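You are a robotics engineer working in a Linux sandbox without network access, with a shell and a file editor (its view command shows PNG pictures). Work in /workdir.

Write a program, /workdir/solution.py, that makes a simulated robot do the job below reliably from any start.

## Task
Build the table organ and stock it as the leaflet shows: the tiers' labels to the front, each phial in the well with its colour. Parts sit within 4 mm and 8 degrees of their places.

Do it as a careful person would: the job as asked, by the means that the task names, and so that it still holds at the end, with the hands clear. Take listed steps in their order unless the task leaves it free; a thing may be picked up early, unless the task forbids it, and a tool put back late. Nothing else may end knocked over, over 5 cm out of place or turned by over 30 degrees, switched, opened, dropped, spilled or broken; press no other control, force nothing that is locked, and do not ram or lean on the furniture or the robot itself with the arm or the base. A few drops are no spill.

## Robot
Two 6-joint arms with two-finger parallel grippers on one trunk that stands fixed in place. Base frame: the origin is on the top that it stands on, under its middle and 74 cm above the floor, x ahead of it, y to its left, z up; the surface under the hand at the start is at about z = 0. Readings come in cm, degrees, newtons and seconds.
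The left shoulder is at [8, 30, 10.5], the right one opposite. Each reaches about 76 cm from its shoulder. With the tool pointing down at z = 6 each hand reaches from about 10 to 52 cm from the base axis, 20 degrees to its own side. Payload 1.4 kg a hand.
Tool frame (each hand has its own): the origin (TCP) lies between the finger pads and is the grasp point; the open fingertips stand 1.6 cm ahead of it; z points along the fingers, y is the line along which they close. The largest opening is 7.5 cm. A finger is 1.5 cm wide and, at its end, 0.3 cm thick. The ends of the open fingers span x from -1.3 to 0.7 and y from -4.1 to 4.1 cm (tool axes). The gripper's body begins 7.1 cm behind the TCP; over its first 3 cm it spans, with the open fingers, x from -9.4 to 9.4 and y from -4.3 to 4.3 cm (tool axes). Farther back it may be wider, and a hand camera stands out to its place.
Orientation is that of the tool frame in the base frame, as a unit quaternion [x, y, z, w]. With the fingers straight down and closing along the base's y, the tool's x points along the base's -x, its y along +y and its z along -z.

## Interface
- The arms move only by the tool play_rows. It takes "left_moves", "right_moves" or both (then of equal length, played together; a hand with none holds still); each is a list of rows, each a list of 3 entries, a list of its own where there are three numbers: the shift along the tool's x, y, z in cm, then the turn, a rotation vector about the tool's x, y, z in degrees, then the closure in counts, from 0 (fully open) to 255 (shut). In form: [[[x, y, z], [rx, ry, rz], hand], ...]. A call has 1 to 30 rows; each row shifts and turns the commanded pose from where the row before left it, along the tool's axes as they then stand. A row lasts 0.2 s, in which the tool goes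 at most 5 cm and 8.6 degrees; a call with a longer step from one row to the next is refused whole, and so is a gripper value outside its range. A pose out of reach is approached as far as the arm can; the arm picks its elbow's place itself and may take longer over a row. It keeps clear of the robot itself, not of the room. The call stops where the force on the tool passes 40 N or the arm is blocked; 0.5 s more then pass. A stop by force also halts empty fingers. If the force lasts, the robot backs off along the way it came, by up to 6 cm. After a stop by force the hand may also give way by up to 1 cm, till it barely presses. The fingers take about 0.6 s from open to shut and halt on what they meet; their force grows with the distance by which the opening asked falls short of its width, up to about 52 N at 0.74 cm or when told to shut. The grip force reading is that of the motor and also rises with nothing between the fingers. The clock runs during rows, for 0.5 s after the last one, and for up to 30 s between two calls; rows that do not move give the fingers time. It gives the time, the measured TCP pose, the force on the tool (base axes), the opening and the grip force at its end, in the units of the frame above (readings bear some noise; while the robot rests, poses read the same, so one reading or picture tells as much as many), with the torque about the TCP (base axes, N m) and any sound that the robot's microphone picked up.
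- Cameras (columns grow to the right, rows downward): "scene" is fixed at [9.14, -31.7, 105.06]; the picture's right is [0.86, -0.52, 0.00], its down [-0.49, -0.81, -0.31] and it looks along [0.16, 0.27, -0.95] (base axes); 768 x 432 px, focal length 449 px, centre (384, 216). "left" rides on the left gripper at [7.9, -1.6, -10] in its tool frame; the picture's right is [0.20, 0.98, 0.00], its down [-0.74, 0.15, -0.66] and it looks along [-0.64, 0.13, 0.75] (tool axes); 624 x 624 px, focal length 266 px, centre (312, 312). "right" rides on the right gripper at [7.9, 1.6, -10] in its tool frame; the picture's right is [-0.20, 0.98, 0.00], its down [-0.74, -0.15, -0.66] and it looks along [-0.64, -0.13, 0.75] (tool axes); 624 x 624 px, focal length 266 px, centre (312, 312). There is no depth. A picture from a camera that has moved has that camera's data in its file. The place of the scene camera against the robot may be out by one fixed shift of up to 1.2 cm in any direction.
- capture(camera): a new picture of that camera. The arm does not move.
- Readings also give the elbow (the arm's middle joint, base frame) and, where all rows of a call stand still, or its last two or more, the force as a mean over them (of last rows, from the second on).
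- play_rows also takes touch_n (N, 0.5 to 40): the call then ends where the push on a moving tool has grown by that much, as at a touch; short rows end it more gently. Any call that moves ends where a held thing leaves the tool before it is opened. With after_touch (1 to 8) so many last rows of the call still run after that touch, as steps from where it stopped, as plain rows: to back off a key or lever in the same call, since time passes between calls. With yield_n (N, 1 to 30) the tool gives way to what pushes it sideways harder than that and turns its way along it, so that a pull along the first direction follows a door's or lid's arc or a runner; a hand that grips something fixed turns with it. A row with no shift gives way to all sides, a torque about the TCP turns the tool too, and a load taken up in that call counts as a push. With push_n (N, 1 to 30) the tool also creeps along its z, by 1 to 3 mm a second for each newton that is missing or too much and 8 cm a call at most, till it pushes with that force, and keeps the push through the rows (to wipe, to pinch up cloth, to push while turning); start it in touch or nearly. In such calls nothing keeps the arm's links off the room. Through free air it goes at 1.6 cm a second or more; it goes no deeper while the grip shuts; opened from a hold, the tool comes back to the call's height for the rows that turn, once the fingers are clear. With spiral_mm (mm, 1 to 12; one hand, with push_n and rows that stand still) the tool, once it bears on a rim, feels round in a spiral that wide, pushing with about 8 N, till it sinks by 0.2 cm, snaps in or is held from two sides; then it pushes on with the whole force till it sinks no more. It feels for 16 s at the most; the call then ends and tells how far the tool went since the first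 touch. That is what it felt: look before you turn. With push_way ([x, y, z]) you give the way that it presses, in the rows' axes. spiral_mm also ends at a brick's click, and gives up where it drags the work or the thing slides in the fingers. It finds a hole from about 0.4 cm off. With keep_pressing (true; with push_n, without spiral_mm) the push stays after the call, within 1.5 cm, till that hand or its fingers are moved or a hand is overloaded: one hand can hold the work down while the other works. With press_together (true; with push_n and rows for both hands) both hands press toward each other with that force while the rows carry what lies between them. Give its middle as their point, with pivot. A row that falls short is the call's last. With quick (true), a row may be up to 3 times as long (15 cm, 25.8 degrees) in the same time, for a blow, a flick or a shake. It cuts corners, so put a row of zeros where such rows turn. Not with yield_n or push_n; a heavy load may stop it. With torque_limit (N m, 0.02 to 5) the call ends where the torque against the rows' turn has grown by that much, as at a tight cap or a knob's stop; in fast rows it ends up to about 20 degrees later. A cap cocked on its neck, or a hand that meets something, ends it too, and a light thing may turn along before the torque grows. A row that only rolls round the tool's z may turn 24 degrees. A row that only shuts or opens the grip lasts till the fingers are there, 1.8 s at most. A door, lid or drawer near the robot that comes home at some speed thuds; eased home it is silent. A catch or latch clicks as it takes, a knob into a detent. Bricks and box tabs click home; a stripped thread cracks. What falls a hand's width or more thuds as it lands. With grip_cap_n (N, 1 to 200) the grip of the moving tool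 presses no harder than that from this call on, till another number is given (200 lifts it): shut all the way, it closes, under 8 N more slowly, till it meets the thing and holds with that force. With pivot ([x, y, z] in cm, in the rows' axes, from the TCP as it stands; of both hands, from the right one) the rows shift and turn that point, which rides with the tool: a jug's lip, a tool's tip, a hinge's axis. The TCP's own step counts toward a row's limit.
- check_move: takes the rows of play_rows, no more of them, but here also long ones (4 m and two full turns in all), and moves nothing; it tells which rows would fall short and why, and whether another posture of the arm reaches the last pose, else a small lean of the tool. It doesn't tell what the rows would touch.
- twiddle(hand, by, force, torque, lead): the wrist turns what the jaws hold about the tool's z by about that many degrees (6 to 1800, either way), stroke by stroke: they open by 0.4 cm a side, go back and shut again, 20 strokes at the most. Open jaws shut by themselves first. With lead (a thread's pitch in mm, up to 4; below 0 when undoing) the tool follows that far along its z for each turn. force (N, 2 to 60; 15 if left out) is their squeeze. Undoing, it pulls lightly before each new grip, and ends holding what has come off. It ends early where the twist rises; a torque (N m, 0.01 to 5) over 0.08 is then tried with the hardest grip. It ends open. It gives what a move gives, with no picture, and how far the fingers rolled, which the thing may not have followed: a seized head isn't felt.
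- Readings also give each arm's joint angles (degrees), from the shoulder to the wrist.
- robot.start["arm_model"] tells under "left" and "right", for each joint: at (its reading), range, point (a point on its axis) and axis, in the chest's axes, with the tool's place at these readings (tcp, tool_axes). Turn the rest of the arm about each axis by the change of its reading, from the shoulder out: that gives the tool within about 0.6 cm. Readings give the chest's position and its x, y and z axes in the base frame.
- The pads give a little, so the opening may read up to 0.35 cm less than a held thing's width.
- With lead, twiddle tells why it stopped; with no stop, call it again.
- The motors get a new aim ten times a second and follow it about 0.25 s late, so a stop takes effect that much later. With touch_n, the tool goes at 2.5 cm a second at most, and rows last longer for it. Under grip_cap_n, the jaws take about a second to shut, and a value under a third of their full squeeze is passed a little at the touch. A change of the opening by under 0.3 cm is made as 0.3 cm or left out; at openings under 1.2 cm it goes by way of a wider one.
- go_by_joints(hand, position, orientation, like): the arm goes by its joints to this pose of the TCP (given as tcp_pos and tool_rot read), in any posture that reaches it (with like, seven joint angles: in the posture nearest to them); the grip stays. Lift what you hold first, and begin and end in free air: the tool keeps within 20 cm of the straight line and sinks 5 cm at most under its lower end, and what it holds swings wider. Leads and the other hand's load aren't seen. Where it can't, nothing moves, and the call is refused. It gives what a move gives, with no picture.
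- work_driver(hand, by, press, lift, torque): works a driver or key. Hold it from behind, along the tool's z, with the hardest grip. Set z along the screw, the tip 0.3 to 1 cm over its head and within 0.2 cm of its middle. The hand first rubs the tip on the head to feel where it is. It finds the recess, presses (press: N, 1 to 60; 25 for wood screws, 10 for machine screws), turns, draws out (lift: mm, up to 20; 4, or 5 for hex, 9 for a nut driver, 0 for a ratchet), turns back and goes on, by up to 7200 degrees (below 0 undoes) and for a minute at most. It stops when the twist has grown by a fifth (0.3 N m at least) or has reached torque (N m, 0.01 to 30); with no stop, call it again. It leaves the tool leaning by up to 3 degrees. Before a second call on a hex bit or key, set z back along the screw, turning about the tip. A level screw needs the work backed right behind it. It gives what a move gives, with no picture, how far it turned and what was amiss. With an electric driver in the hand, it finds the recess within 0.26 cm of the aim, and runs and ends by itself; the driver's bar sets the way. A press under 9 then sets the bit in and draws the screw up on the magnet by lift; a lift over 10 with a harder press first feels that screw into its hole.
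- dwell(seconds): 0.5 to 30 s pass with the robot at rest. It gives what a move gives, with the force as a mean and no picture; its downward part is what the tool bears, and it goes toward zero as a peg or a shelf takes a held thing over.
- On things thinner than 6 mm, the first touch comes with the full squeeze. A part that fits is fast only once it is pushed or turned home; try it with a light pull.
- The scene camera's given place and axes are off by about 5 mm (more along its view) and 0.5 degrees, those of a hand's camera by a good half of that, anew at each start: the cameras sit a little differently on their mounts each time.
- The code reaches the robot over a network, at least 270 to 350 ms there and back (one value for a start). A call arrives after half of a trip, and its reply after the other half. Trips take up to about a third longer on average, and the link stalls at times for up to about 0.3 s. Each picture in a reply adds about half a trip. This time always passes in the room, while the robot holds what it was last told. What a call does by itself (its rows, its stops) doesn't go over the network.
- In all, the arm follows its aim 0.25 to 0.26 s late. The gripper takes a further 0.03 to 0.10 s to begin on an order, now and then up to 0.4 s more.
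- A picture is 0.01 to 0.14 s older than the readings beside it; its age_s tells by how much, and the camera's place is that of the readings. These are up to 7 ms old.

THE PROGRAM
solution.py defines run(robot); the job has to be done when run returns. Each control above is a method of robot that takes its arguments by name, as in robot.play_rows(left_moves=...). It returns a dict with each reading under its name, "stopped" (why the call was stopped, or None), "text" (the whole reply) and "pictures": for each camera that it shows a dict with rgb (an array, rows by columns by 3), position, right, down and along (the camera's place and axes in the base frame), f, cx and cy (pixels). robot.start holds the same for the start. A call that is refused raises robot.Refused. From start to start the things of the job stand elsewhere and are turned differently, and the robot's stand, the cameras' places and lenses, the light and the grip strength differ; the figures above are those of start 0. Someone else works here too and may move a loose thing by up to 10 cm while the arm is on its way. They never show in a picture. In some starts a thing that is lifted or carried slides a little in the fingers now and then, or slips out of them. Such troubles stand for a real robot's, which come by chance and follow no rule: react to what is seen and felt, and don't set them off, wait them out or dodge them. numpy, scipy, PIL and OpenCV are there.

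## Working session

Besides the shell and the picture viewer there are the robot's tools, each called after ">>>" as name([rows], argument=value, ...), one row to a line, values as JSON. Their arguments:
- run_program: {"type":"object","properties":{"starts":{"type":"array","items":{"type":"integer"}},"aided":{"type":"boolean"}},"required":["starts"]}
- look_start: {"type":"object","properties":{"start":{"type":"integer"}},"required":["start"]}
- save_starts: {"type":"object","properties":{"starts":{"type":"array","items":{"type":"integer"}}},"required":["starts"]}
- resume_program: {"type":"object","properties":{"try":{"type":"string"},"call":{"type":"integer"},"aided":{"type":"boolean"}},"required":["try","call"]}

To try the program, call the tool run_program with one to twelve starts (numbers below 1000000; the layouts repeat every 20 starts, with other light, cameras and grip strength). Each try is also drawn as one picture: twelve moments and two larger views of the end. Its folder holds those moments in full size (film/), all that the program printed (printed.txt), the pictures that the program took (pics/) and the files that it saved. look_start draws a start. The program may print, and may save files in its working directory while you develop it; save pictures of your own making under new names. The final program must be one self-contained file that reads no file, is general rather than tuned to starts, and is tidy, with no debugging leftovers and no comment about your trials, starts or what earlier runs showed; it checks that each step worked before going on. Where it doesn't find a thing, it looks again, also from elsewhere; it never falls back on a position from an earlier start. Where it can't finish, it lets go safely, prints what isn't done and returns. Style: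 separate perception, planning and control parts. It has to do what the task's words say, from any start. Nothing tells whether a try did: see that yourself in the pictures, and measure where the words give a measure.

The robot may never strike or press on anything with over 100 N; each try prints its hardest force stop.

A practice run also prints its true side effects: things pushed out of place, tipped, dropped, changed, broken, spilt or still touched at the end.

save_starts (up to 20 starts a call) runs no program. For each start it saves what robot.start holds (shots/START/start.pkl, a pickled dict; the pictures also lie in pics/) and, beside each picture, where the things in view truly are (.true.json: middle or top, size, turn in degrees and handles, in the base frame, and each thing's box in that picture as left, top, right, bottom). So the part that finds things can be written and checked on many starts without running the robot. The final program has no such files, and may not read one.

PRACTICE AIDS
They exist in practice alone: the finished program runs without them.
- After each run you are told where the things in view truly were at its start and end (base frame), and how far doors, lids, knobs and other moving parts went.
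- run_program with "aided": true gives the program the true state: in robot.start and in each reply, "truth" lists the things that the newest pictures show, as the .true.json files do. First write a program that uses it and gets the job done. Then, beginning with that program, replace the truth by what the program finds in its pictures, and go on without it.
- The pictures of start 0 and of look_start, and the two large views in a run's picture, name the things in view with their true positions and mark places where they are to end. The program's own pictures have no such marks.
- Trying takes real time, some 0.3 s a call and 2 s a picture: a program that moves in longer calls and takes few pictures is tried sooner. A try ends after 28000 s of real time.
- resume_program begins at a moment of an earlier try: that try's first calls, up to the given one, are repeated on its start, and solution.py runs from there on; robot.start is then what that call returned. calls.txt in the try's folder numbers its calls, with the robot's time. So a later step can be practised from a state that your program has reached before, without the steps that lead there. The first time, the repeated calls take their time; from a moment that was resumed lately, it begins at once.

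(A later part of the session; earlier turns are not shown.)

```bash
cd /workdir && cat src/e_planning.py
```

```text
# ======================================================================================
# Planning
# ======================================================================================

# A part's pose, the way up from it, and how deep the part sits in its seat there.
Stand = namedtuple("Stand", "pose lift depth", defaults=[(0, 0, 3), 0])
Move = namedtuple("Move", "thing arm grip start end final")   # start and end are stands

OPEN = 7.5
FAR = 3.0           # gaps wider than this don't matter
DETOUR = 5.0        # the cost of a move as such
GOOD_PLAN = 13.0    # a plan this cheap is taken without looking further
SHUT_IN = 9.0       # a part whose best grip costs more is hard to get at


class Space:
    """The table and a list of solids (shape, pose) that a hand has to keep off."""

    def __init__(self, solids):
        self.solids = []
        for shape, pose in solids:
            corners = carry(pose, shape.corners)
            self.solids.append((shape, inverse(pose), corners.min(0) - FAR, corners.max(0) + FAR))

    def gap(self, tools, balls):
        """The narrowest gap between the balls and the solids, for each tool pose."""
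        points = carry(tools, balls[:, :3]).reshape(-1, 3)
        radii = np.tile(balls[:, 3], len(points) // len(balls))
        lows = np.ascontiguousarray(points.T - radii, np.float32)
        highs = np.ascontiguousarray(points.T + radii, np.float32)
        gaps = np.minimum(lows[Z], FAR)
        for shape, back, low, high in self.solids:
            near = np.flatnonzero((lows[Z] < high[Z]) & (lows[Y] < high[Y]) & (highs[Y] > low[Y])
                                  & (lows[X] < high[X]) & (highs[X] > low[X]))
            if len(near):
                away = shape.distance(carry(back, points[near])) - radii[near]
                gaps[near] = np.minimum(gaps[near], away)
        return gaps.reshape(tools.shape[:-2] + (len(balls),)).min(-1)


def park_pose(arm):
    return tool_pose((26, -33 * arm.sign, 22), 0, 23)


def solids_of(layout, without=None):
    return [(KIT[name], pose) for name, pose in layout.items() if name != without]


def space_for(world, arm, busy=()):
    """What the arm has to keep off at present."""
    other = arm.other
    solids = [(FIXTURES, np.eye(4)), (IDLE_HAND, other.tool())]
    if other.load:
        solids += [(other.load.shape, other.load.pose), *((BUSY_HAND, tool) for tool in (other.tool(), *busy))]
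    return Space(solids_of(world.layout()) + solids)


def space_in(layout, arm, name):
    """What the arm would have to keep off in this layout to move that part, with the other arm parked."""
    return Space(solids_of(layout, name) + [(FIXTURES, np.eye(4)), (IDLE_HAND, park_pose(arm.other))])


def across_sides(layout, x, z):
    """A pose midway between the same point of both sides, with its y axis through both."""
    right, left = (carry(layout[name], np.array([[x, 0, z]]))[0] for name in SIDE_NAMES)
    across = unit(left - right)
    forward = unit(np.cross(across, layout["plinth"][:3, Z]))
    return frame(np.c_[forward, across, np.cross(forward, across)], (left + right) / 2)


def seat_of(layout, name):
    """Where a part belongs, from the poses of the parts that carry it."""
    if name in SIDE_NAMES:
        channel = shift(CHANNEL_X, CHANNEL_Y * (2 * SIDE_NAMES.index(name) - 1), PLINTH_TOP)
        return Stand(layout["plinth"] @ channel, (0, 0, 3), CHANNEL_TOP - PLINTH_TOP)
    if name in ROWS:
        step = 2 - list(ROWS).index(name)
        return Stand(across_sides(layout, PIN_XS[step], STEPS[step][1]), (-1.2, 0, 3), PIN_HEIGHT)
    if name in WELLS:
        tier, y = WELLS[name]
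        return Stand(layout[tier] @ shift(0, y, WELL_FLOOR), (0, 0, 2.8), TIER_TOP - WELL_FLOOR)
    if name == "crest":
        return Stand(across_sides(layout, FORK_X, FORK_BOTTOM), (0, 0, 3.3), POST_TOP - FORK_BOTTOM)
    return Stand(layout["plinth"] @ shift(RING_X, 0, PLINTH_TOP), (0, 0, 2.4), RING_TOP - PLINTH_TOP)


def is_seated(layout, name, cm, degrees):
    """Whether a part is that near to its seat."""
    if not all(each in layout for each in (name, *CARRIERS[name])):
        return False
    shape, pose = KIT[name], layout[name]
    seat = nearest_twin(shape, seat_of(layout, name).pose, pose)
    return (length(carry(pose, shape.keys) - carry(seat, shape.keys)).max() < cm
            and np.degrees(length(twist_between(seat, pose)[3:])) < degrees)


def nearest_twin(shape, pose, near):
    """Of the poses that look the same as this one, the one that is turned most like near."""
    if shape.round:
        axes = pose[:3, :3].T @ near[:3, :3]
        return pose @ turn(Z, np.degrees(np.arctan2(axes[1, 0] - axes[0, 1], axes[0, 0] + axes[1, 1])))
    twins = pose @ shape.twins
    return twins[length(twist_between(twins, near)[:, 3:]).argmin()]


def strain(arm, joints):
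    """Cost of a posture: a stretched arm, a wrist bent far sideways, a joint near its end."""
    return ((np.maximum(60 - joints[..., 2], 0) / 15) ** 2 + ((joints[..., 4] - 90) / 35) ** 2
            + (np.maximum(10 - arm.linkage.margin(joints), 0) / 8) ** 2)


def arm_gap(arm, space, joints, tools, balls):
    """The narrowest gap of the hand's balls and of the forearm."""
    links = arm.linkage.links(joints)[0]
    along = np.linspace(0, 1, 5)[:, None]
    forearm = links[..., 1:2, :] * (1 - along) + links[..., 2:3, :] * along
    places = (shift(*arm.linkage.foot) @ turn(Z, arm.sign * joints[..., :1])
              @ shift(forearm[..., 0], 0, forearm[..., 1]))
    return np.minimum(space.gap(tools, balls), space.gap(places, np.array([[0, 0, 0, 4.0]])).min(-1))


def grip_costs(arm, space, shape, stand, grips):
    """For each grip of a part at this stand: its cost, and the twin pose that is best for it."""
    poses = stand.pose @ shape.twins
    tools = poses[:, None] @ np.array([grip.pose for grip in grips])
    aways = np.array([grip.away for grip in grips], float)
    openings = np.array([grip.opening for grip in grips])
    costs = np.full(tools.shape[:2], np.inf)
    likely = (tools[..., Z, Z] < 0.1) & (tools[..., Z, 3] - 11 * tools[..., Z, Z] > 8)
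    likely &= arm.linkage.margin(arm.linkage.backward(tools)) > -8
    for opening in set(openings):
        twin, grip = np.nonzero(likely & (openings == opening))
        if not len(twin):
            continue
        at, away = tools[twin, grip], aways[grip].T
        stops = np.stack([at, at @ shift(*away / 2), at @ shift(*away), shift(*stand.lift) @ at], 1)
        joints = arm.joints_for(stops, 1)
        fit = arm.linkage.margin(joints).min(1) > 1
        if not fit.any():
            continue
        balls = hand_balls(opening, arm.sign)
        own = Space([(shape, stand.pose)]).gap(at[fit], balls[balls[:, Z] < -1])
        gap = np.minimum(arm_gap(arm, space, joints[fit], stops[fit], balls).min(1), 2 * own)
        cost = strain(arm, joints[fit]).max(1) + (np.maximum(1.3 - gap, 0) / 0.5) ** 2
        costs[twin[fit], grip[fit]] = np.where(gap > 0.15, cost, np.inf)
    return costs.min(0) + [grip.cost / 2 for grip in grips], poses[costs.argmin(0)]


def ease_of_grip(world, layout, name):
    """The cost of the best grip on a part in this layout."""
    shape = KIT[name]
    return min(grip_costs(arm, space_in(layout, arm, name), shape, Stand(layout[name]), shape.grips)[0].min()
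               for arm in world.arms)


def free_stands(layout, thing, apart):
    """Clear places where a part can be set down: its racks, then others in random order."""
    shape, board = thing.shape, layout["board"]
    loose = Space([solid for solid in solids_of(layout, thing.name) if solid[0] is not BOARD])
    low, high = BOARD.boxes[0, :, :2]
    stands = []
    for rest in shape.rests:
        if rest is not shape.rests[0] and rest[Z, :3] @ thing.pose[Z, :3] < 0.7 and not (
                shape.round and thing.pose[Z, Z] < 0.7):
            continue
        outline = carry(rest, shape.points[::len(shape.points) // 40]) * [1, 1, 0]
        x, y = RANDOM.uniform(low - (4, 12), high + (0, 12), (int(300 * shape.radius ** 2), 2)).T
        places = shift(x, y) @ turn(Z, 15 * RANDOM.integers(24, size=len(x)))
        rim = carry(places, outline)[..., :2]
        on_board = ((rim > low + 0.3) & (rim < high - 0.3)).all((1, 2))
        beside = ((rim < low - 1) | (rim > high + 1)).all(1).any(1) & (rim > low - (6, 16)).all((1, 2))
        beside &= (rim < high + (0, 16)).all((1, 2))
        places = board @ (shift(z=-BOARD_TOP * beside) @ places)[on_board | beside]
        balls = np.c_[outline + [0, 0, 1.12], np.zeros(len(outline))]
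        clear = Space(solids_of(layout, thing.name)).gap(places, balls) > 1.1
        clear &= loose.gap(shift(z=2) @ places, balls) > apart
        stands += [Stand(place @ rest) for place in places[clear]]
    racks = [board @ rack for rack in shape.racks]
    return ([Stand(rack) for rack in racks if loose.gap(rack, shape.hull) > 0.9]
            + [stands[i] for i in RANDOM.permutation(len(stands))])


def plan_move(world, thing, later=None, whim=0.0):
    """The next move that brings a part toward its seat, or None.

    Where no good grip serves both ends, the way leads over free places. With a later layout, the
    move only sets the part aside, where it can be taken on from then. Whim varies the choice of grip.
    """
    shape, name, now = thing.shape, thing.name, world.layout()
    layouts = [now, later] if later else [now]
    spaces = [[space_in(layout, arm, name) for arm in world.arms] for layout in layouts]
    whims = RANDOM.uniform(0, whim, (2, len(shape.grips)))
    goal = seat_of(layouts[-1], name)
    start = Stand(thing.pose)
    if length(goal.pose[:3, 3] - thing.pose[:3, 3]) < goal.depth + 1:
        start = goal._replace(pose=thing.pose)
    stands, costs, poses, spare, batch = [], [], [], None, [start, goal]
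    while True:
        for stand in batch:
            found = [[grip_costs(arm, space, shape, stand, shape.grips) for arm, space in zip(world.arms, pair)]
                     for pair in spaces]
            stands.append(stand)
            costs.append([[cost for cost, _ in pair] for pair in found])
            poses.append([pose for _, pose in found[0]])
        first, then = np.array(costs)[:, 0] + whims, np.array(costs)[:, -1]
        if not (np.isfinite(first[0]).any() and np.isfinite(then[1]).any()):
            return None
        legs = (then[:, None] + then[None]).min((2, 3)) + DETOUR
        to_goal = np.where(np.arange(len(stands)) == 1, 0, np.inf)
        for _ in range(3):
            to_goal = np.minimum(to_goal, (legs + to_goal).min(1))
        totals = (first[0] + first).min((1, 2)) + DETOUR + to_goal
        totals[:2 if later else 1] = np.inf
        if totals.min() <= GOOD_PLAN + whim + 0.15 * (len(stands) - 2) or len(stands) > 250:
            break
        spare = free_stands(now, thing, 2.8 if later else 1.1) if spare is None else spare
        if not spare:
            break
        batch, spare = spare[:30], spare[30:]
    end = totals.argmin()
    if not np.isfinite(totals[end]):
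        return None
    arm, grip = np.unravel_index((first[0] + first[end]).argmin(), first[0].shape)
    return Move(thing, world.arms[arm], shape.grips[grip], start._replace(pose=poses[0][arm][grip]),
                stands[end]._replace(pose=poses[end][arm][grip]), end == 1)


def plan_step(world, names, whim):
    """The next move toward seating the first of these parts, or None.

    A later part that would be shut in by then, or one that is in the way now, is set aside first.
    """
    now = world.layout()
    later, laters = dict(now), {}
    for name in names:
        laters[name] = dict(later)
        later[name] = seat_of(later, name).pose
    for name in names[1:]:
        if length(now[name][:2, 3] - now["plinth"][:2, 3]) < 24:
            cost = ease_of_grip(world, laters[name], name)
            if cost > SHUT_IN and ease_of_grip(world, now, name) < cost - 3:
                move = plan_move(world, world[name], laters[name])
                if move:
                    return move
    move = plan_move(world, world[names[0]], whim=whim)
    for name in sorted(names[1:], key=lambda name: length(now[name][:3, 3] - now[names[0]][:3, 3]))[:4]:
        rest = {other: pose for other, pose in now.items() if other != name}
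        if not move and ease_of_grip(world, now, names[0]) == np.inf > ease_of_grip(world, rest, names[0]):
            move = plan_move(world, world[name], laters[name])
    return move


def can_deliver(world, move):
    """Whether the hand reaches the end of its move, and is clear there, with the part as it is held now."""
    thing, arm = move.thing, move.arm
    tool = move.end.pose @ inverse(thing.local)
    joints = arm.joints_for(tool)
    balls = hand_balls(move.grip.opening, arm.sign)
    gap = arm_gap(arm, space_in(world.layout(), arm, thing.name), joints, tool, balls[balls[:, Z] < -1])
    return arm.linkage.margin(joints) > -1 and gap > 0


def plan_set_down(world, move):
    """Moves that would take the held part of a failed move out of the hand, best first.

    If it can't be set down level as it is held now, the hand goes where it would have gone with a true grip.
    """
    thing, arm, shape, layout = move.thing, move.arm, move.thing.shape, world.layout()
    space = space_in(layout, arm, thing.name)
    stands = [move.start._replace(depth=0), *free_stands(layout, thing, 1.1)[:150]]
    options = []
    for grip, extra in ((move.grip._replace(pose=inverse(thing.local)), 0), (move.grip, 50)):
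        for stand in stands + [move.end] * (not extra):
            (cost,), (pose,) = grip_costs(arm, space, shape, stand, [grip])
            if cost < np.inf:
                held = pose @ grip.pose @ thing.local
                too_low = carry(pose, shape.corners)[:, Z].min() - carry(held, shape.corners)[:, Z].min()
                end = stand._replace(pose=shift(z=max(too_low, 0)) @ held)
                cost += extra + 5 * (stand is not stands[0]) + 30 * (stand is move.end)
                options.append((cost, move._replace(end=end, final=move.final and stand is move.end)))
    return [option for _, option in sorted(options, key=lambda option: option[0])]


def plan_path(arm, space, goal, balls):
    """Joint angles along a smooth, clear path to the goal angles, or None."""
    start = arm.joints
    t = np.linspace(0, 1, 26)[:, None]
    blend = np.hstack([(1 - t) ** 3, 3 * t * (1 - t) ** 2, 3 * t * t * (1 - t), t ** 3])
    end_gaps = space.gap(arm.tool(np.array([start, goal])), balls)
    ends = inverse(arm.linkage.forward(np.array([start, goal]))) @ arm.tool(np.array([start, goal]))
    offsets = nudge(ends[0], t * twist_between(*ends))
    least_margin = min(arm.linkage.margin(start), arm.linkage.margin(goal), 0)

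    def judge(bends):
        knots = np.stack([0 * bends[:, 0] + start, bends[:, 0], bends[:, 1], 0 * bends[:, 0] + goal], 1)
        paths = blend @ knots
        tools = arm.linkage.forward(paths) @ offsets
        steps = length(np.diff(tools[..., :3, 3], axis=1)) + 0.15 * length(np.diff(paths, axis=1))
        gone = np.c_[np.zeros(len(paths)), np.cumsum(steps, 1)]
        needed = np.minimum(end_gaps[0] + 0.15 * gone, end_gaps[1] + 0.15 * (gone[:, -1:] - gone))
        lack = np.maximum(np.minimum(needed, 2.5) - arm_gap(arm, space, paths, tools, balls), 0)
        beyond = np.maximum(least_margin - arm.linkage.margin(paths), 0)
        cost = gone[:, -1] + 60 * (lack ** 2).sum(1) + 60 * lack.max(1) + 20 * beyond.sum(1)
        slack = np.clip(0.6 * needed, 0.15, 1.3)
        return paths, cost, (lack < slack).all(1) & (beyond.max(1) < 1), lack.max(1)

    mean = np.array([start + (goal - start) / 3, start + 2 * (goal - start) / 3])
    paths, cost, clear, lack = judge(mean[None])
    if clear[0] and lack[0] < 0.15:
        return paths[0]
    best = (cost[0], paths[0]) if clear[0] else (np.inf, None)
    scale = np.tile([6.0, 14, 14, 14, 8, 10], (2, 1))
    mean = mean + [0, -8, -6, 0, 0, 0]
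    for attempt in range(14):
        bends = mean + scale * RANDOM.normal(size=(40, 2, 6))
        bends[0] = mean
        paths, cost, clear, lack = judge(bends)
        for i in np.flatnonzero(clear):
            best = min(best, (cost[i], paths[i]), key=lambda path: path[0])
        if (clear & (lack < 0.25)).any() and attempt >= 1 or best[1] is not None and attempt >= 5:
            break
        elite = bends[np.argsort(cost)[:7]]
        mean, scale = elite.mean(0), 0.5 * scale + 0.55 * elite.std(0)
    return best[1]


def plan_view(world, arms, points, floor, normals=None, busy=()):
    """The arm and its clear tool pose, above the floor, that show the points best; or None.

    With normals, the points lie on faces, which are to be seen squarely. Busy are poses
    that the other hand is going to take.
    """
    best = (0, None)
    for arm in arms:
        count, balls = 800, hand_balls(max(arm.width, 4), arm.sign)
        aims = points[RANDOM.integers(len(points), size=count)]
        distance = RANDOM.uniform(18, 36, count)
        sight = arm.mount[:3, 3] + distance[:, None] * (arm.mount[:3, :3] @ unit(np.array([0, -0.35, 1])))
        tools = tool_pose(aims.T, RANDOM.uniform(-110, 110, count), RANDOM.uniform(0, 60, count))
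        tools = tools @ shift(*-sight.T)
        joints = arm.joints_for(tools, 1)
        costs = strain(arm, joints) + length(joints - arm.joints) / 80
        lowest = (carry(tools, balls[:, :3])[..., Z] - balls[:, 3]).min(1)
        fit = np.flatnonzero((arm.linkage.margin(joints) > 4) & (lowest > floor) & (costs < 7))
        if len(fit):
            space = space_for(world, arm, busy) if arm.other.load else space_in(world.layout(), arm, None)
            fit = fit[arm_gap(arm, space, joints[fit], tools[fit], balls) > 0.95 * FAR][:40]
        view = View(arm)
        if not arm.other.load:
            view.other_hand = park_pose(arm.other)
        for i in fit:
            view.camera = tools[i] @ arm.mount
            rays = view.camera[:3, 3] - points
            worth = world.visible(view, points) / np.maximum(length(rays), 25)
            if normals is not None:
                worth *= np.clip((unit(rays) * normals).sum(1), 0, 0.6)
            best = max(best, (worth.sum() / (1 + costs[i] / 8), (arm, tools[i])), key=lambda option: option[0])
    return best[1]
```

```bash
cd /workdir && cat src/f_control.py
```

```text
# ======================================================================================
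# Control
# ======================================================================================

class Trouble(Exception):
    """A step didn't work out; the job looks again and tries anew."""


class Driver:
    """Moves the arms and takes the pictures."""

    def __init__(self, robot, world):
        self.robot, self.world = robot, world
        self.closure = {arm: 0 for arm in world.arms}
        self.aimed = {arm: arm.reading for arm in world.arms}   # what the commands would give in free air
        self.held_width = {}
        self.last_picture = None

    def send(self, arm, rows, **options):
        try:
            reply = self.robot.play_rows(**{arm.name + "_moves": rows}, **options)
        except self.robot.Refused as refusal:
            raise Trouble(f"a move was refused: {refusal}") from None
        for each in self.world.arms:
            each.read(reply)
        record(reply, arm, rows, options)  #DEV
        return reply["stopped"]

    def play(self, arm, readings, **options):
        """Leads the tool through these poses, given as they would read. Returns whether it touched."""
        poses = np.concatenate([arm.reading[None], readings])
        steps = twist_between(np.eye(4), inverse(poses[:-1]) @ poses[1:])
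        rows = [[step[:3].tolist(), np.degrees(step[3:]).tolist(), self.closure[arm]] for step in steps]
        stopped = None
        while rows and not stopped:
            stopped, rows = self.send(arm, rows[:30], **options), rows[30:]
        self.aimed[arm] = arm.reading if stopped else self.aimed[arm] @ inverse(poses[0]) @ poses[-1]
        if arm.load and stopped and "left the tool" in stopped:
            self.send(arm, [[[0, 0, 0], [0, 0, 0], self.closure[arm]]] * 4)
        for each in self.world.arms:
            if each.load and each.width < 0.5 * self.held_width[each]:
                name = each.load.name
                self.world.lose(each.load)
                raise Trouble(f"the {name} slipped out of the hand")
        if stopped and "touch_n" not in options:
            raise Trouble(stopped)
        return bool(stopped)

    def open_to(self, arm, opening):
        """Sets the opening that the fingers take with the next move."""
        self.closure[arm] = round(255 * (1 - opening / OPEN))

    def work_fingers(self, arm, opening, squeeze=200):
        self.open_to(arm, opening)
        self.send(arm, [[[0, 0, 0], [0, 0, 0], self.closure[arm]]] * 2, grip_cap_n=squeeze)
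        self.held_width[arm] = arm.width

    def glide(self, arm, tool, step=1.0, **options):
        """Goes straight to a true tool pose, by so many cm a row; a push that is on adds to it."""
        return self.play(arm, straight(arm.reading, arm.reading_for(tool), step), **options)

    def lead(self, arm, tools, step, **options):
        """Leads the command through these true tool poses, whether or not the hand follows; no push is left over."""
        stops = [self.aimed[arm], *arm.reading_for(np.array(tools))]
        path = np.concatenate([straight(start, end, step) for start, end in zip(stops, stops[1:])])
        return self.play(arm, arm.reading @ inverse(stops[0]) @ path, **options)

    def feel(self, arm, tool, step=0.1, within=0.08):
        """Creeps toward a true tool pose, with a few light pushes where something is in the way.

        Returns how far it has remained short.
        """
        way, pushed = unit(twist_between(arm.tool(), tool)[:3]), 0
        for _ in range(3):
            touched = self.glide(arm, tool, step, touch_n=8)
            short = twist_between(arm.tool(), tool)[:3] @ way
            pushed = short if touched else pushed + short
            if not touched and short < within:
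                break
            log("    push", touched, twist_between(arm.tool(), tool)[:3], arm.force)  #DEV
            if not touched and pushed > 0.6:
                break
        return short

    def balls_of(self, arm):
        """Balls that stand for the hand and its load."""
        balls = hand_balls(max(arm.width, OPEN * (1 - self.closure[arm] / 255)), arm.sign)
        if arm.load:
            hull = arm.load.shape.hull
            balls = np.vstack([balls, np.c_[carry(arm.load.local, hull[:, :3]), hull[:, 3]]])
        return balls

    def roomiest(self, arm, tools, gap):
        """The first of these tool poses that is in easy reach and has this gap all round, or None."""
        joints = arm.joints_for(tools)
        gaps = arm_gap(arm, space_for(self.world, arm), joints, tools, self.balls_of(arm))
        return next(iter(tools[(arm.linkage.margin(joints) > 3) & (gaps > gap)]), None)

    def travel(self, arm, tool):
        """Goes to a true tool pose along a clear path."""
        goal = arm.joints_for(tool)
        if arm.linkage.margin(goal) < -4:
            raise Trouble("a pose is out of reach")
        for _ in range(3):
            path = plan_path(arm, space_for(self.world, arm), goal, self.balls_of(arm))
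            if path is not None:
                break
        else:
            raise Trouble("there is no clear path")
        tools = arm.linkage.forward(path)
        steps = twist_between(tools[:-1], tools[1:])
        effort = np.maximum(length(steps[:, :3]) / 4.0, np.degrees(length(steps[:, 3:])) / 7.0)
        effort = np.r_[0, np.cumsum(effort + 1e-6)]
        time = np.linspace(0, 1, int(1.6 * effort[-1]) + 4)[1:]
        gone = effort[-1] * (3 * time ** 2 - 2 * time ** 3)
        readings = arm.linkage.forward(np.transpose([np.interp(gone, effort, angles) for angles in path.T]))
        dev_drop(self, arm, readings)  #DEV
        self.play(arm, readings)
        self.aimed[arm] = arm.reading

    def park(self, arm):
        if length(twist_between(arm.tool(), park_pose(arm)) / spread(3, 10)) > 1:
            self.travel(arm, park_pose(arm))

    def settle(self, arm, tool, keys=np.zeros((1, 3)), within=0.06, tries=4):
        """Corrects till the key points (tool frame) are where this tool pose puts them.

        Returns False if something holds the hand off.
        """
        before = np.inf
        for _ in range(tries):
            now = arm.tool()
            miss, twist = carry(tool, keys) - carry(now, keys), twist_between(now, tool)
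            if length(miss * [1, 1, 0.4]).max() < within and np.degrees(length(twist[3:])) < 1:
                break
            if length(twist[:3]) > max(0.35, 0.7 * before):
                log("    held off", twist[:3], arm.force)  #DEV
                return False
            before = length(twist[:3])
            self.glide(arm, nudge(now, 0.8 * twist))
        return True

    def look(self, arm):
        """Takes a picture and lets the world learn from it."""
        picture = Picture(self.robot.capture(camera=arm.name)["pictures"][arm.name]["rgb"], arm)
        before = arm.camera()  #DEV
        if self.world["plinth"].local is None:
            anchor(self.world, picture)
        else:
            self.world.observe(picture)
        if self.world["board"].local is not None:
            picture.over_board = inverse(self.world["board"].pose) @ picture.camera
            self.last_picture = picture
        record_look(self, picture, before)  #DEV
        return picture


class Scout:
    """Looks round the table for the things, and for those that have gone from their places."""

    # Tool point, heading and tilt for the right arm; the left one takes their mirror images.
    OVERVIEWS = (((28, -14, 23), 20, 22), ((29, -7, 23), 45, 28), ((25, -24, 21), 0, 19), ((30, -36, 23), 0, 22))
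    ROUNDS = 14

    def __init__(self, driver):
        self.driver, self.world = driver, driver.world
        self.album = []         # the pictures taken since a thing was last moved
        self.surveyed = False

    def look(self, arm):
        picture = self.driver.look(arm)
        if picture.matched:
            self.album = self.album[-7:] + [picture]

    def search(self, tumbled, rating=FOUND):
        for picture in self.album:
            picture.camera, picture.explained = self.world["board"].pose @ picture.over_board, {}
        for thing in self.world.missing():
            locate(self.world, thing, self.album, tumbled or thing.fell_at is not None, rating)

    def survey(self, start):
        """Looks over the whole table, with one arm after the other."""
        driver, world = self.driver, self.world
        for arm in world.arms:
            if arm.tool()[Z, 3] < 18:
                world.sight_fingers(Picture(start["pictures"][arm.name]["rgb"], arm))
                driver.glide(arm, tool_pose((36, -30 * arm.sign, 22), 0, 20), 2.5)
        for arm, rating in zip(world.arms[::-1], (FOUND + 0.2, FOUND)):
            driver.park(arm.other)
            for (x, y, z), heading, tilt in self.OVERVIEWS:
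                driver.travel(arm, tool_pose((x, y * arm.sign, z), heading * arm.sign, tilt))
                self.look(arm)
            driver.park(arm)
            if self.album:
                self.search(False, rating)
        if len(self.album) < 5:
            raise Trouble("the plinth isn't to be seen")
        self.surveyed = True

    def view(self, points, floor, normals=None):
        found = plan_view(self.world, self.world.arms, points, floor, normals)
        if found:
            arm, tool = found
            self.driver.park(arm.other)
            self.driver.open_to(arm, OPEN)
            self.driver.travel(arm, tool)
            self.look(arm)

    def sweep(self, thing, radius):
        """Looks where the thing may be and where the album shows least."""
        grid = np.stack(np.meshgrid(np.arange(12.0, 62, 2), np.arange(-64.0, 65, 2), 3.5), -1).reshape(-1, 3)
        grid = grid[in_work_area(grid)]
        centre = thing.pose[:3, 3] if thing.missed else thing.fell_at
        if centre is None:
            centre, radius = carry(self.world["board"].pose, BOARD.middle[None])[0], radius + 30
        weights = np.exp(-2 * (length(grid - centre * [1, 1, 0]) / radius) ** 4)
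        for picture in self.album:
            weights[self.world.visible(picture, grid) & (length(grid - picture.camera[:3, 3]) < 40)] *= 0.3
        tallest = max(each.shape.corners[:, Z].max() for each in self.world.missing() if each.shape is not LEAFLET
                      or each is thing)
        self.view(grid[RANDOM.choice(len(grid), 150, p=weights / weights.sum())], np.clip(tallest + 3.5, 11, 18.5))

    def find_missing(self):
        """Looks, and looks again from elsewhere, till every thing is known."""
        for turn_number in range(self.ROUNDS):
            missing = self.world.missing()
            if not missing:
                return
            log("MISSING", [thing.name for thing in missing])  #DEV
            self.sweep(missing[turn_number % len(missing)], 11 + 2 * turn_number)
            if len(self.album) > 1:
                self.search(turn_number % 3 == 2)
        if self.world.missing():
            raise Trouble(f"the {self.world.missing()[0].name} isn't to be found")

    def read_label(self, tier):
        """Looks at the tier's long faces till it is clear which has the label."""
        for _ in range(4):
            if tier.label_votes:
                return
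            faces = [carry(tier.pose, label_line(face, 0.5)[::3]) for face in (-1, 1)]
            normals = np.repeat([-tier.pose[:3, X], tier.pose[:3, X]], len(faces[0]), 0)
            self.view(np.vstack(faces), 8, normals)
        if not tier.label_votes:
            raise Trouble(f"the label of the {tier.name} isn't to be seen")


class Pickup:
    """Takes a part up for a move."""

    def __init__(self, driver, move):
        self.driver, self.world, self.move = driver, driver.world, move
        self.thing, self.arm, self.grip = move.thing, move.arm, move.grip

    def aim(self, share):
        """The tool's pose when it has this share of its last stretch still to go."""
        return self.thing.pose @ self.grip.pose @ shift(*share * np.array(self.grip.away))

    def look(self):
        self.driver.look(self.arm)
        if self.world.missing():
            raise Trouble(f"the {self.world.missing()[0].name} isn't where it was")
        if length(twist_between(self.thing.pose, self.move.start.pose) / spread(1.5, 15)) > 1:
            raise Trouble(f"the {self.thing.name} doesn't lie as it seemed to")

    def close_in(self):
        driver, arm = self.driver, self.arm
        driver.glide(arm, self.aim(0.55), 0.6, touch_n=8)
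        self.look()
        if not (driver.settle(arm, self.aim(0.5), within=0.1) and driver.feel(arm, self.aim(0), 0.4, 0.25) < 0.45
                and driver.settle(arm, self.aim(0), within=0.08)):
            raise Trouble(f"something keeps the hand from the {self.thing.name}")
        self.look()
        log("  before grip", twist_between(arm.tool(), self.aim(0))[:3])  #DEV
        driver.work_fingers(arm, 0, self.thing.shape.squeeze)
        log("  width", arm.width, self.grip.width)  #DEV
        if abs(arm.width - self.grip.width) > 0.4:
            driver.work_fingers(arm, self.grip.opening)
            self.thing.missed = True
            raise Trouble(f"the fingers didn't get the {self.thing.name} right")

    def run(self):
        driver, arm, thing, start = self.driver, self.arm, self.thing, self.move.start
        thing.local = nearest_twin(thing.shape, thing.pose, start.pose)
        driver.park(arm.other)
        driver.open_to(arm, self.grip.opening)
        outlook = driver.roomiest(arm, shift(z=[6, 4, 6, 4]) @ self.aim(1) @ shift(z=[-3, -3, 0, 0]), 1.5)
        if outlook is not None:
            driver.travel(arm, outlook)
            self.look()
        driver.travel(arm, self.aim(1))
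        self.look()
        retreat = arm.tool()
        try:
            self.close_in()
        except Trouble:
            driver.lead(arm, [retreat], 0.4)
            raise
        self.world.attach(thing, arm, inverse(self.grip.pose))
        gripped, lifted = thing.local, shift(*start.lift) @ arm.tool()
        driver.glide(arm, shift(z=min(start.depth + 1.5, start.lift[Z])) @ arm.tool(), 0.4)
        driver.glide(arm, lifted, 0.6)
        self.world.loosen(thing, spread((0.05, 0.02, 0.05), (0.3, 1, 0.3)))
        driver.look(arm)
        miss = twist_between(inverse(self.grip.pose), thing.local)  #DEV
        log("  in hand", miss[:3], np.degrees(miss[3:]), arm.width)  #DEV
        if length(twist_between(inverse(gripped), inverse(thing.local)) / spread(0.9, 12)) > 1:
            raise Trouble(f"the {thing.name} has slid in the fingers")


class Delivery:
    """Brings the held part to the end of its move, feels it into place and lets it go."""

    # Where to try, in turn; and how a touch may shift the part in the grip.
    PECKS = ((0, 0, 0), (0, 0, 0), (0.13, 0, -0.05), (-0.13, 0, 0.05), (0, 0.13, 0), (0, -0.13, 0))
    TOUCHED = spread((0.05, 0.02, 0.05), (0.3, 2, 0.3))

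    def __init__(self, driver, move):
        self.driver, self.world, self.move = driver, driver.world, move
        self.thing, self.arm, self.shape, self.depth = move.thing, move.arm, move.thing.shape, move.end.depth
        self.eyes = [move.arm]

    def seat(self):
        pose = seat_of(self.world.layout(), self.thing.name).pose if self.move.final else self.move.end.pose
        return nearest_twin(self.shape, pose, self.move.end.pose)

    def aim(self, offset):
        """The tool's pose that brings the part this far off its seat."""
        return offset @ self.seat() @ inverse(self.thing.local)

    def over_rim(self, pose, aside):
        upright = nearest_twin(self.shape, self.seat(), np.eye(4))
        return self.aim(shift(*aside) @ shift(z=self.depth) @ upright @ pose @ inverse(upright))

    def heights(self):
        return (carry(self.thing.pose, self.shape.keys) - carry(self.seat(), self.shape.keys))[:, Z]

    def report(self, text):  #DEV
        miss = carry(self.thing.pose, self.shape.keys) - carry(self.seat(), self.shape.keys)  #DEV
        log(" ", text, miss.ravel(), np.degrees(twist_between(self.aim(np.eye(4)), self.arm.tool())[3:]), self.arm.force)  #DEV

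    def look(self):
        """Returns whether the part was seen where it is believed to be."""
        return any([self.thing in self.driver.look(arm).matched for arm in self.eyes])

    def look_after_touch(self, hard):
        """A touch may have shifted the part in the grip, its carriers in their seats, and the whole organ."""
        world = self.world
        world.loosen(self.thing, self.TOUCHED)
        if self.move.final:
            organ = [world["plinth"], *(thing for thing in world.known() if thing.seated)]
            world.jolt(organ, spread((1, 1, 0), (0, 0, 4)) * (0.15 if hard else 0.02))
            for name in CARRIERS[self.thing.name]:
                world.loosen(world[name], spread((0.02, 0.02, 0), (0.05 + 0.3 * self.shape.delicate, 0.05, 0.05)))
        self.look()

    def check(self):
        """Looks whether the part and its seat are as they should be, with the other camera if need be."""
        world, thing = self.world, self.thing
        held = thing.local
        if not self.look() or length(twist_between(inverse(held), inverse(thing.local)) / spread(0.6, 6)) > 1:
            self.call_observer()
            world.loosen(thing, SLID)
            self.look()
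        if self.move.final and any(world[name].missed for name in CARRIERS[thing.name]):
            raise Trouble(f"the seat of the {thing.name} isn't where it was")
        if not can_deliver(world, self.move._replace(end=self.move.end._replace(pose=self.seat()))):
            raise Trouble(f"the {thing.name} can't be put in as it is held now")

    def call_observer(self):
        """Brings the other hand's camera up to watch."""
        points = carry(self.thing.pose, self.shape.points[::8])
        found = len(self.eyes) == 1 and plan_view(self.world, [self.arm.other], points, 10, busy=[self.aim(shift())])
        if found:
            self.driver.open_to(self.arm.other, OPEN)
            self.driver.travel(*found)
            self.eyes.insert(0, self.arm.other)

    def line_up(self, tool):
        """Returns whether the part could be brought to where this tool pose puts it."""
        lined_up = self.driver.settle(self.arm, tool, carry(self.thing.local, self.shape.keys), 0.06, 5)
        self.driver.aimed[self.arm] = self.arm.reading
        return lined_up

    def enter(self, way, aside):
        """One try to get the part past the rim of its seat. Returns whether it is."""
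        driver, arm = self.driver, self.arm
        tools = self.over_rim(way, aside)
        if not self.line_up(tools[0]):
            return False
        self.report(f"hover {aside}")  #DEV
        if not self.depth:
            return True
        if self.shape.delicate:
            # A slanting hand lets the far end ride up, so that end is led a little lower.
            slant = np.cross([0, 0, 1], self.aim(shift())[:3, Z])
            tools[1:-1] = nudge(tools[1:-1], np.r_[0, 0, 0, 0.008 * slant])
            free = not driver.lead(arm, tools[1:], 0.12, touch_n=10)
        else:
            free = all(driver.feel(arm, tool) < 0.45 for tool in tools[1:])
        self.report("entry")  #DEV
        self.look_after_touch(not free)
        self.report("entered")  #DEV
        return self.heights().max() < self.depth - (0.55 if self.shape.delicate else 0.2)

    def lower(self):
        """Takes the part down the rest of the way. Returns whether it is down."""
        ledge, aside = self.shape.ledge * bool(self.depth), np.zeros(2)
        for _ in range(3 if ledge else 1):
            if ledge:
                over_ledge = self.aim(shift(*aside, ledge + 0.35))
                self.driver.lead(self.arm, [over_ledge], 0.15)
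                if not self.line_up(over_ledge):
                    return False
                self.report("ledge")  #DEV
            free = self.driver.feel(self.arm, self.aim(shift(*aside, -0.05))) < 0.45
            self.look_after_touch(not free)
            self.report("down")  #DEV
            heights = self.heights()
            if heights.max() < np.clip(self.depth / 2, 0.35, 0.6):
                return True
            ends = carry(self.seat(), self.shape.keys)[:, :2]
            aside = aside + 0.1 * unit(ends[heights.argmin()] - ends[heights.argmax()])
        return False

    def draw_out(self, seated):
        """Draws the part straight up till it is clear of the rim, with the tool as it would be in the seat."""
        above, rise = (self.arm.tool() - seated)[Z, 3], max(self.depth + 0.7 - self.heights().min(), 0.4)
        self.driver.lead(self.arm, shift(z=above + np.array([0.3, rise])) @ seated, 0.3)

    def run(self):
        driver, arm, thing, move = self.driver, self.arm, self.thing, self.move
        way = self.shape.way_in if self.depth else shift(z=[0.35])
        driver.travel(arm, self.aim(shift(*move.end.lift)))
        self.world.loosen(thing, spread((0.03, 0.01, 0.03), (0.2, 0.5, 0.2)))
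        self.check()
        loops = globals().get('DEV_LOOP', 0) * (self.depth > 0)  #DEV
        if loops: self.PECKS = ((0, 0, 0),) * loops + self.PECKS  #DEV
        for attempt, aside in enumerate(self.PECKS):
            if loops and 'DEV_WAYS' in globals(): way = DEV_WAYS[attempt % len(DEV_WAYS)]; log("VARIANT", attempt % len(DEV_WAYS))  #DEV
            if loops and attempt == loops: raise SystemExit  #DEV
            driver.glide(arm, shift(z=0.3) @ self.over_rim(way[0], aside), 0.5)
            if attempt or self.shape.delicate and self.depth:
                self.call_observer()
            self.check()
            seated = self.aim(shift())
            if attempt < loops: log("RESULT", self.enter(way, aside) and self.lower()); self.draw_out(seated); self.check(); continue  #DEV
            if self.enter(way, aside) and self.lower():
                break
            self.draw_out(seated)
            self.check()
        else:
            raise Trouble(f"the {thing.name} doesn't go in")
        self.world.detach(thing, spread((0.12, 0.12, 0.06), 1.2))
        driver.work_fingers(arm, move.grip.opening)
        driver.glide(arm, arm.tool() @ shift(*move.grip.away), 0.6)
        self.look()
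        if move.final:  #DEV
            miss = twist_between(self.seat(), thing.pose)  #DEV
            log("  placed", miss[:3], np.degrees(miss[3:]))  #DEV
        if loops: raise SystemExit  #DEV
```

```bash
cd /workdir && cat sm.sh lg.sh; grep -nE "DROP|TROUBLE|MOVE|search|MISSING|SET DOWN" runs/026_start138/log.txt | cut -c1-150 | sed -n '30,130p'
```

```text
#!/bin/bash
for r in runs/$1_*; do echo == $r $(grep -o 'rss=[0-9]*' $r/log.txt | tail -1) SLID $(grep -c SLID $r/log.txt) refit $(grep -c refit $r/log.txt) MISSING $(grep -c MISSING $r/log.txt) moves $(grep -c MOVE $r/log.txt); awk '/MOVE/{m=$3" "$4;k=0} /TROUBLE|DROP|STOP|SOUND|SET DOWN|held off/{print substr($0,1,130)} /hover/{if(++k>1)print $1,"retry",m}' $r/log.txt; done
#!/bin/bash
# lg.sh run : short log
grep -E 'MOVE|TROUBLE|MISSING|SLID|STOP|SOUND|SET DOWN|placed|!' runs/$1*/log.txt | cut -c1-${2:-140}
40: 21 MOVE right side right 0.94 final tilt 45 t=64 rss=434
60: 54 MOVE left side left 0.94 final tilt 35 t=135 rss=434
69: 71 DROP left side 2 9 [34.26  9.66 12.5 ]
70: 73 TROUBLE drop failed
71: 73 SET DOWN 29 [33.6  10.09  1.19]
90: 98 MOVE left side left 0.94 final tilt 35 t=198 rss=434
111:130 MOVE crest right 0.72 final tilt 45 t=249 rss=434
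120:145 DROP crest 2 27 [ 33.88 -23.4    7.26]
121:147 TROUBLE dropped on purpose
122:149 MISSING ['crest']
124:151 MISSING ['crest']
126:153   search crest FOUND 1 0.78 0.59 [ 63.28 -43.95   5.17] -86 0.92
127:153 MOVE crest right 0.72 final tilt 60 t=287 rss=434
131:158 TROUBLE the crest isn't where it was
132:158 MISSING ['crest']
135:160 MISSING ['crest']
138:162   search crest none 0 0.41 0.35 [ 58.73 -31.85   3.42] 86 1.0
139:162 MISSING ['crest']
142:164   search crest none 1 0.69 0.54 [ 61.18 -44.21  14.89] -105 0.99
143:164 MISSING ['crest']
146:166   search crest none 0 0.41 0.36 [ 56.38 -31.62   3.42] -91 1.0
147:166 MISSING ['crest']
150:168   search crest none 0 0.39 0.34 [ 57.04 -31.61   3.42] 89 1.0
151:168 MISSING ['crest']
153:170   search crest none 1 0.72 0.58 [ 62.99 -44.8   14.73] 9 1.0
154:170 MISSING ['crest']
157:172   search crest FOUND 0 0.88 0.71 [ 34.01 -23.5    3.42] -89 1.0
158:172 MOVE crest right 0.72 final tilt 50 t=335 rss=434
184:211 MOVE head tier right 0.8 final tilt 15 t=405 rss=441
194:228 TROUBLE the head tier slipped out of the hand
195:230 MISSING ['head tier']
197:232 MISSING ['head tier']
199:234   search head tier FOUND 1 1.17 0.91 [ 35.09 -29.19   1.96] 94 0.99
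201:236 MOVE head tier right 0.8 final tilt 15 t=453 rss=453
220:261 MOVE heart tier right 2.1 final tilt 20 t=497 rss=453
229:274 DROP heart tier 0 29 [ 33.63 -44.97   5.  ]
230:276 TROUBLE dropped on purpose
231:278 MISSING ['heart tier']
233:280 MISSING ['heart tier']
235:282   search heart tier FOUND 1 1.15 0.88 [ 33.58 -45.07   2.04] -90 1.0
236:282 MOVE heart tier right 2.1 final tilt 20 t=534 rss=453
257:316 MOVE base tier right 2.1 final tilt 20 t=587 rss=453
261:320 TROUBLE the base tier isn't where it was
262:320 MISSING ['base tier']
265:322   search base tier FOUND 0 1.2 0.91 [ 35.62 -42.57   2.05] -93 1.0
266:322 MOVE base tier right 2.1 final tilt 20 t=600 rss=453
285:350 MOVE green phial left 2.65 final tilt 45 t=646 rss=453
317:393 MOVE orange phial right 2.65 final tilt 35 t=715 rss=453
326:408 DROP orange phial 2 22 [22.77 22.05  8.1 ]
327:410 TROUBLE dropped on purpose
328:412 MISSING ['orange phial']
330:415 MISSING ['orange phial']
332:417   search orange phial FOUND 1 1.07 0.9 [22.73 22.11  4.16] -57 1.0
333:417 MOVE orange phial right 2.65 final tilt 40 t=766 rss=453
353:448 MOVE yellow phial left 2.65 final tilt 35 t=821 rss=453
380:486 MOVE white phial right 2.65 final tilt 30 t=877 rss=453
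389:502 DROP white phial 1 17 [30.24 15.79  7.48]
390:504 TROUBLE drop failed
391:504 SET DOWN 253 [30.3  16.12  1.2 ]
406:522 MOVE white phial right 2.65 final tilt 30 t=935 rss=453
427:552 MOVE purple phial left 2.65 final tilt 30 t=983 rss=453
460:596 MOVE pink phial left 2.65 final tilt 30 t=1047 rss=453
480:624 MOVE red phial right 2.65 final tilt 30 t=1094 rss=453
517:669 MOVE blue phial left 2.65 final tilt 30 t=1167 rss=453
526:685 DROP blue phial 4 21 [35.6  25.91 10.85]
527:687 TROUBLE dropped on purpose
528:689 MISSING ['blue phial']
530:691 MISSING ['blue phial']
532:693   search blue phial FOUND 1 1.07 0.87 [30.54 25.67  2.45] -85 -0.06
533:693 MOVE brown phial left 2.65 [31.27 20.07  1.15] tilt 30 t=1210 rss=453
542:707 DROP brown phial 3 14 [31.58 20.85  8.85]
543:709 TROUBLE dropped on purpose
544:711 MISSING ['brown phial']
547:713 MISSING ['blue phial', 'brown phial']
550:715   search blue phial FOUND 0 0.94 0.83 [36.45 23.79  2.55] 63 0.0
551:715   search brown phial none 1 0.67 0.56 [32.83 22.85  7.27] -35 0.85
552:715 MISSING ['brown phial']
554:717   search brown phial none 1 0.77 0.44 [23.9  -0.62  5.41] 19 0.56
555:717 MISSING ['brown phial']
557:719   search brown phial FOUND 1 0.88 0.72 [24.73 57.13  2.28] -70 -0.52
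558:719 MOVE blue phial left 2.65 final tilt 65 t=1264 rss=453
591:761 MOVE brown phial left 2.65 [31.25 19.37  2.5 ] tilt 110 t=1333 rss=453
597:773 TROUBLE something keeps the hand from the brown phial
598:773 MOVE brown phial left 2.65 [31.51 24.7   2.49] tilt 110 t=1367 rss=453
604:782 TROUBLE something keeps the hand from the brown phial
605:782 MOVE brown phial left 2.65 [23.18 22.33  2.51] tilt 130 t=1386 rss=453
608:784 TROUBLE the brown phial isn't where it was
609:784 MISSING ['brown phial']
612:786 MISSING ['brown phial']
614:788 MOVE brown phial left 2.65 [24.16 12.74  2.52] tilt 110 t=1398 rss=453
617:790 TROUBLE the brown phial isn't where it was
618:790 MISSING ['brown phial']
621:792 MISSING ['brown phial']
624:794 MISSING ['brown phial']
626:796 MOVE brown phial left 2.65 [27.82 22.44  2.5 ] tilt 110 t=1415 rss=453
629:798 TROUBLE the brown phial isn't where it was
630:798 MISSING ['brown phial']
633:800 MISSING ['brown phial']
636:802 MISSING ['brown phial']
638:804 MISSING ['brown phial']
641:806 MISSING ['brown phial']
```

```bash
cd /workdir && cat mock.py
```

```text
# mock.py [drop=p] starts... : kinematic mock, belief = truth
import pickle,json,sys,time,os
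src=open('dev_solution.py').read();os.makedirs('/tmp/mk',exist_ok=True)
exec(src)
OPT=dict(a.split('=') for a in sys.argv[1:] if '=' in a);DROP=float(OPT.get('drop',0));VERB=int(OPT.get('v',0))
OUT=[]
def log(*a):
    s=' '.join(map(str,a))
    if VERB>1 or s.split()[0] in('MOVE','TROUBLE','SET','MISSING','DROP','HIT'): OUT.append(s)
record=record_look=dev_save=lambda *a:0
def truth(s):
    T={}
    for c in ['scene','left','right']:
        for t in json.load(open(f'/workdir/shots/{s}/pics/000_{c}.true.json'))['things']: T[(t['name'],tuple(t['centre']))]=t
    o={}
    for t in sorted(T.values(),key=lambda t:t['centre'][1]):
        k=[k for k in('plinth','side','crest','tier','phial','pot') if k in t['name']]
        if not k: continue
        k=k[0];n=t['name'].split()[0]+' '+k if k in('tier','phial') else k
        if k=='side': n='left side' if 'right side' in o else 'right side'
        o[n]=shift(*t['centre'][:2],0 if t['tilt']>60 else t['foot_top_z'][0])@turn(Z,t['yaw']+90)@KIT[n].rests[1 if t['tilt']>60 else 0]
        if t['tilt']>60: o[n]=shift(*(np.array(t['centre'])-carry(o[n],KIT[n].middle[None])[0])*[1,1,0])@o[n]
    P=shift(*(o['right side'][:3,3]-[1,14.5,0]))
    o['plinth']=o['board']=P;o['leaflet']=shift(P[0,3]+18.5,P[1,3]-1)@LEAFLET.rests[0]
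    nominal={**{n:P@shift(x,y) for n,x,y in(('head tier',1,-20.5),('heart tier',1,-28.3),('base tier',1,-36.1))}}
    for n in KIT:
        if n not in o:
            sp=Space(solids_of(o));c=[P@shift(x,y) for x in(-8.5,-2.3,3.9) for y in(25,31,37)];o[n]=max(c,key=lambda T:sp.gap(shift(z=2)@T,np.zeros((1,4))));print('not in truth',n,o[n][:3,3])
    return o
class Pic: pass
class Robot:
    class Refused(Exception): pass
    def __init__(s,n):
        s.start=pickle.load(open(f'/workdir/shots/{n}/start.pkl','rb'));s.state={k:v for k,v in s.start.items() if k!='pictures'};s.t=0;s.n=0;s.mingap=9
    def play_rows(s,left_moves=None,right_moves=None,**o):
        name='left' if left_moves else 'right';rows=left_moves or right_moves;w=JOB.world;arm=w.arms[name=='right'];s.n+=1
        T=arm.reading.copy();Ts=[]
        assert 1<=len(rows)<=30
        for d,r,g in rows:
            if length(np.array(d))>5 or length(np.array(r))>8.6: raise s.Refused(f'step {d} {r}')
            T=T@nudge(np.eye(4),np.r_[d,np.radians(r)]);Ts.append(T)
        s.t+=0.2*len(rows)+.9;DEV['t']=s.t;st=s.state
        J=arm.linkage.backward(np.array(Ts));tools=arm.tool(J)
        if arm.linkage.margin(J).min()<-5: log('HIT range',arm.linkage.margin(J).min())
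        st[name+'_tcp_pos']=T[:3,3];st[name+'_tool_rot']=Rotation.from_matrix(T[:3,:3]).as_quat()
        st[name+'_gripper_width']=7.5*(1-g/255) if g<255 else (JOB.move.grip.width if arm.load or 'grip_cap_n' in o else 0)
        lay=w.layout();tg=JOB.move.thing.name if JOB.move else None
        gap=arm_gap(arm,Space(solids_of(lay,tg)+[(FIXTURES,np.eye(4)),(IDLE_HAND,arm.other.tool())]),J,tools,hand_balls(st[name+'_gripper_width'],arm.sign)).min()
        s.mingap=min(s.mingap,gap)
        if gap<.1:
            gs={n:arm_gap(arm,Space([x]),J,tools,hand_balls(st[name+'_gripper_width'],arm.sign)).min() for n,x in [*((n,(KIT[n],p)) for n,p in lay.items() if n!=tg),('fix',(FIXTURES,np.eye(4))),('other',(IDLE_HAND,arm.other.tool()))]}
            log('HIT hand',name,round(gap,2),min(gs,key=gs.get),len(rows),tools[-1][:3,3])
        if arm.load and len(rows)>8 and 'touch_n' not in o and RANDOM.random()<DROP:
            th=arm.load;st[name+'_gripper_width']=0;c=carry(tools[RANDOM.integers(len(tools))]@th.local,th.shape.middle[None])[0]
            for k in range(3000):
                rest=th.shape.rests[RANDOM.integers(len(th.shape.rests))];p=turn(Z,RANDOM.uniform(0,360))@rest
                p=shift(*(c+RANDOM.normal(size=3)*(2+k/100)-carry(p,th.shape.middle[None])[0])[:2],RANDOM.choice([0,1.2,2.79]))@p
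                sp=Space(solids_of(lay));g0=sp.gap(p,th.shape.hull)
                if -.05<g0<.1 and sp.gap(shift(z=.6)@p,th.shape.hull)>.4 and sp.gap(p@shift(*th.shape.middle)@np.linalg.inv(p)@np.eye(4)*0+shift(*carry(p,th.shape.middle[None])[0][:2],carry(p,th.shape.corners)[:,2].min()),np.zeros((1,4)))<.05: break
            TRUTH[th.name]=p;log('DROP',th.name,carry(p,th.shape.middle[None])[0],p[2,:3])
        return dict(st,t=s.t,stopped=None)
def look(self,arm):
    p=View(arm);w=self.world
    if w['plinth'].local is None:
        for n in('plinth','board'): w.put(w[n],TRUTH[n],STANDING)
    p.matched={t:.7 for t in w.known()};p.over_board=inverse(w['board'].pose)@p.camera;self.last_picture=p;self.robot.n+=1
    for t in w.known():
        if t.shape is TIER and t.label_votes==0 and RANDOM.random()<.5: t.label_votes=1
    return p
Driver.look=look
def locate(w,t,pics,tumbled,rating):
    w.put(t,TRUTH[t.name],STANDING)
    if t.shape is PHIAL: t.cap_misses=[[float(n!=t.name) for n in WELLS]]
World.sight_fingers=lambda *a:0
_init=Job.__init__
def init(s,r):
    global JOB;JOB=s;_init(s,r)
Job.__init__=init
for s in [int(a) for a in sys.argv[1:] if '=' not in a]:
    TRUTH=truth(s);OUT.clear();t0=time.time();r=Robot(s);RANDOM=np.random.default_rng(s+int(OPT.get('seed',0)))
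    print('==',s,end=' ');run(r)
    print(f'  cpu {time.time()-t0:.0f}s sim {r.t:.0f}s calls {r.n} gap {r.mingap:.2f}')
    for l in OUT:
        if VERB or not(l.startswith('MOVE') and 'final' in l): print('   ',l)
    sys.stdout.flush()
```

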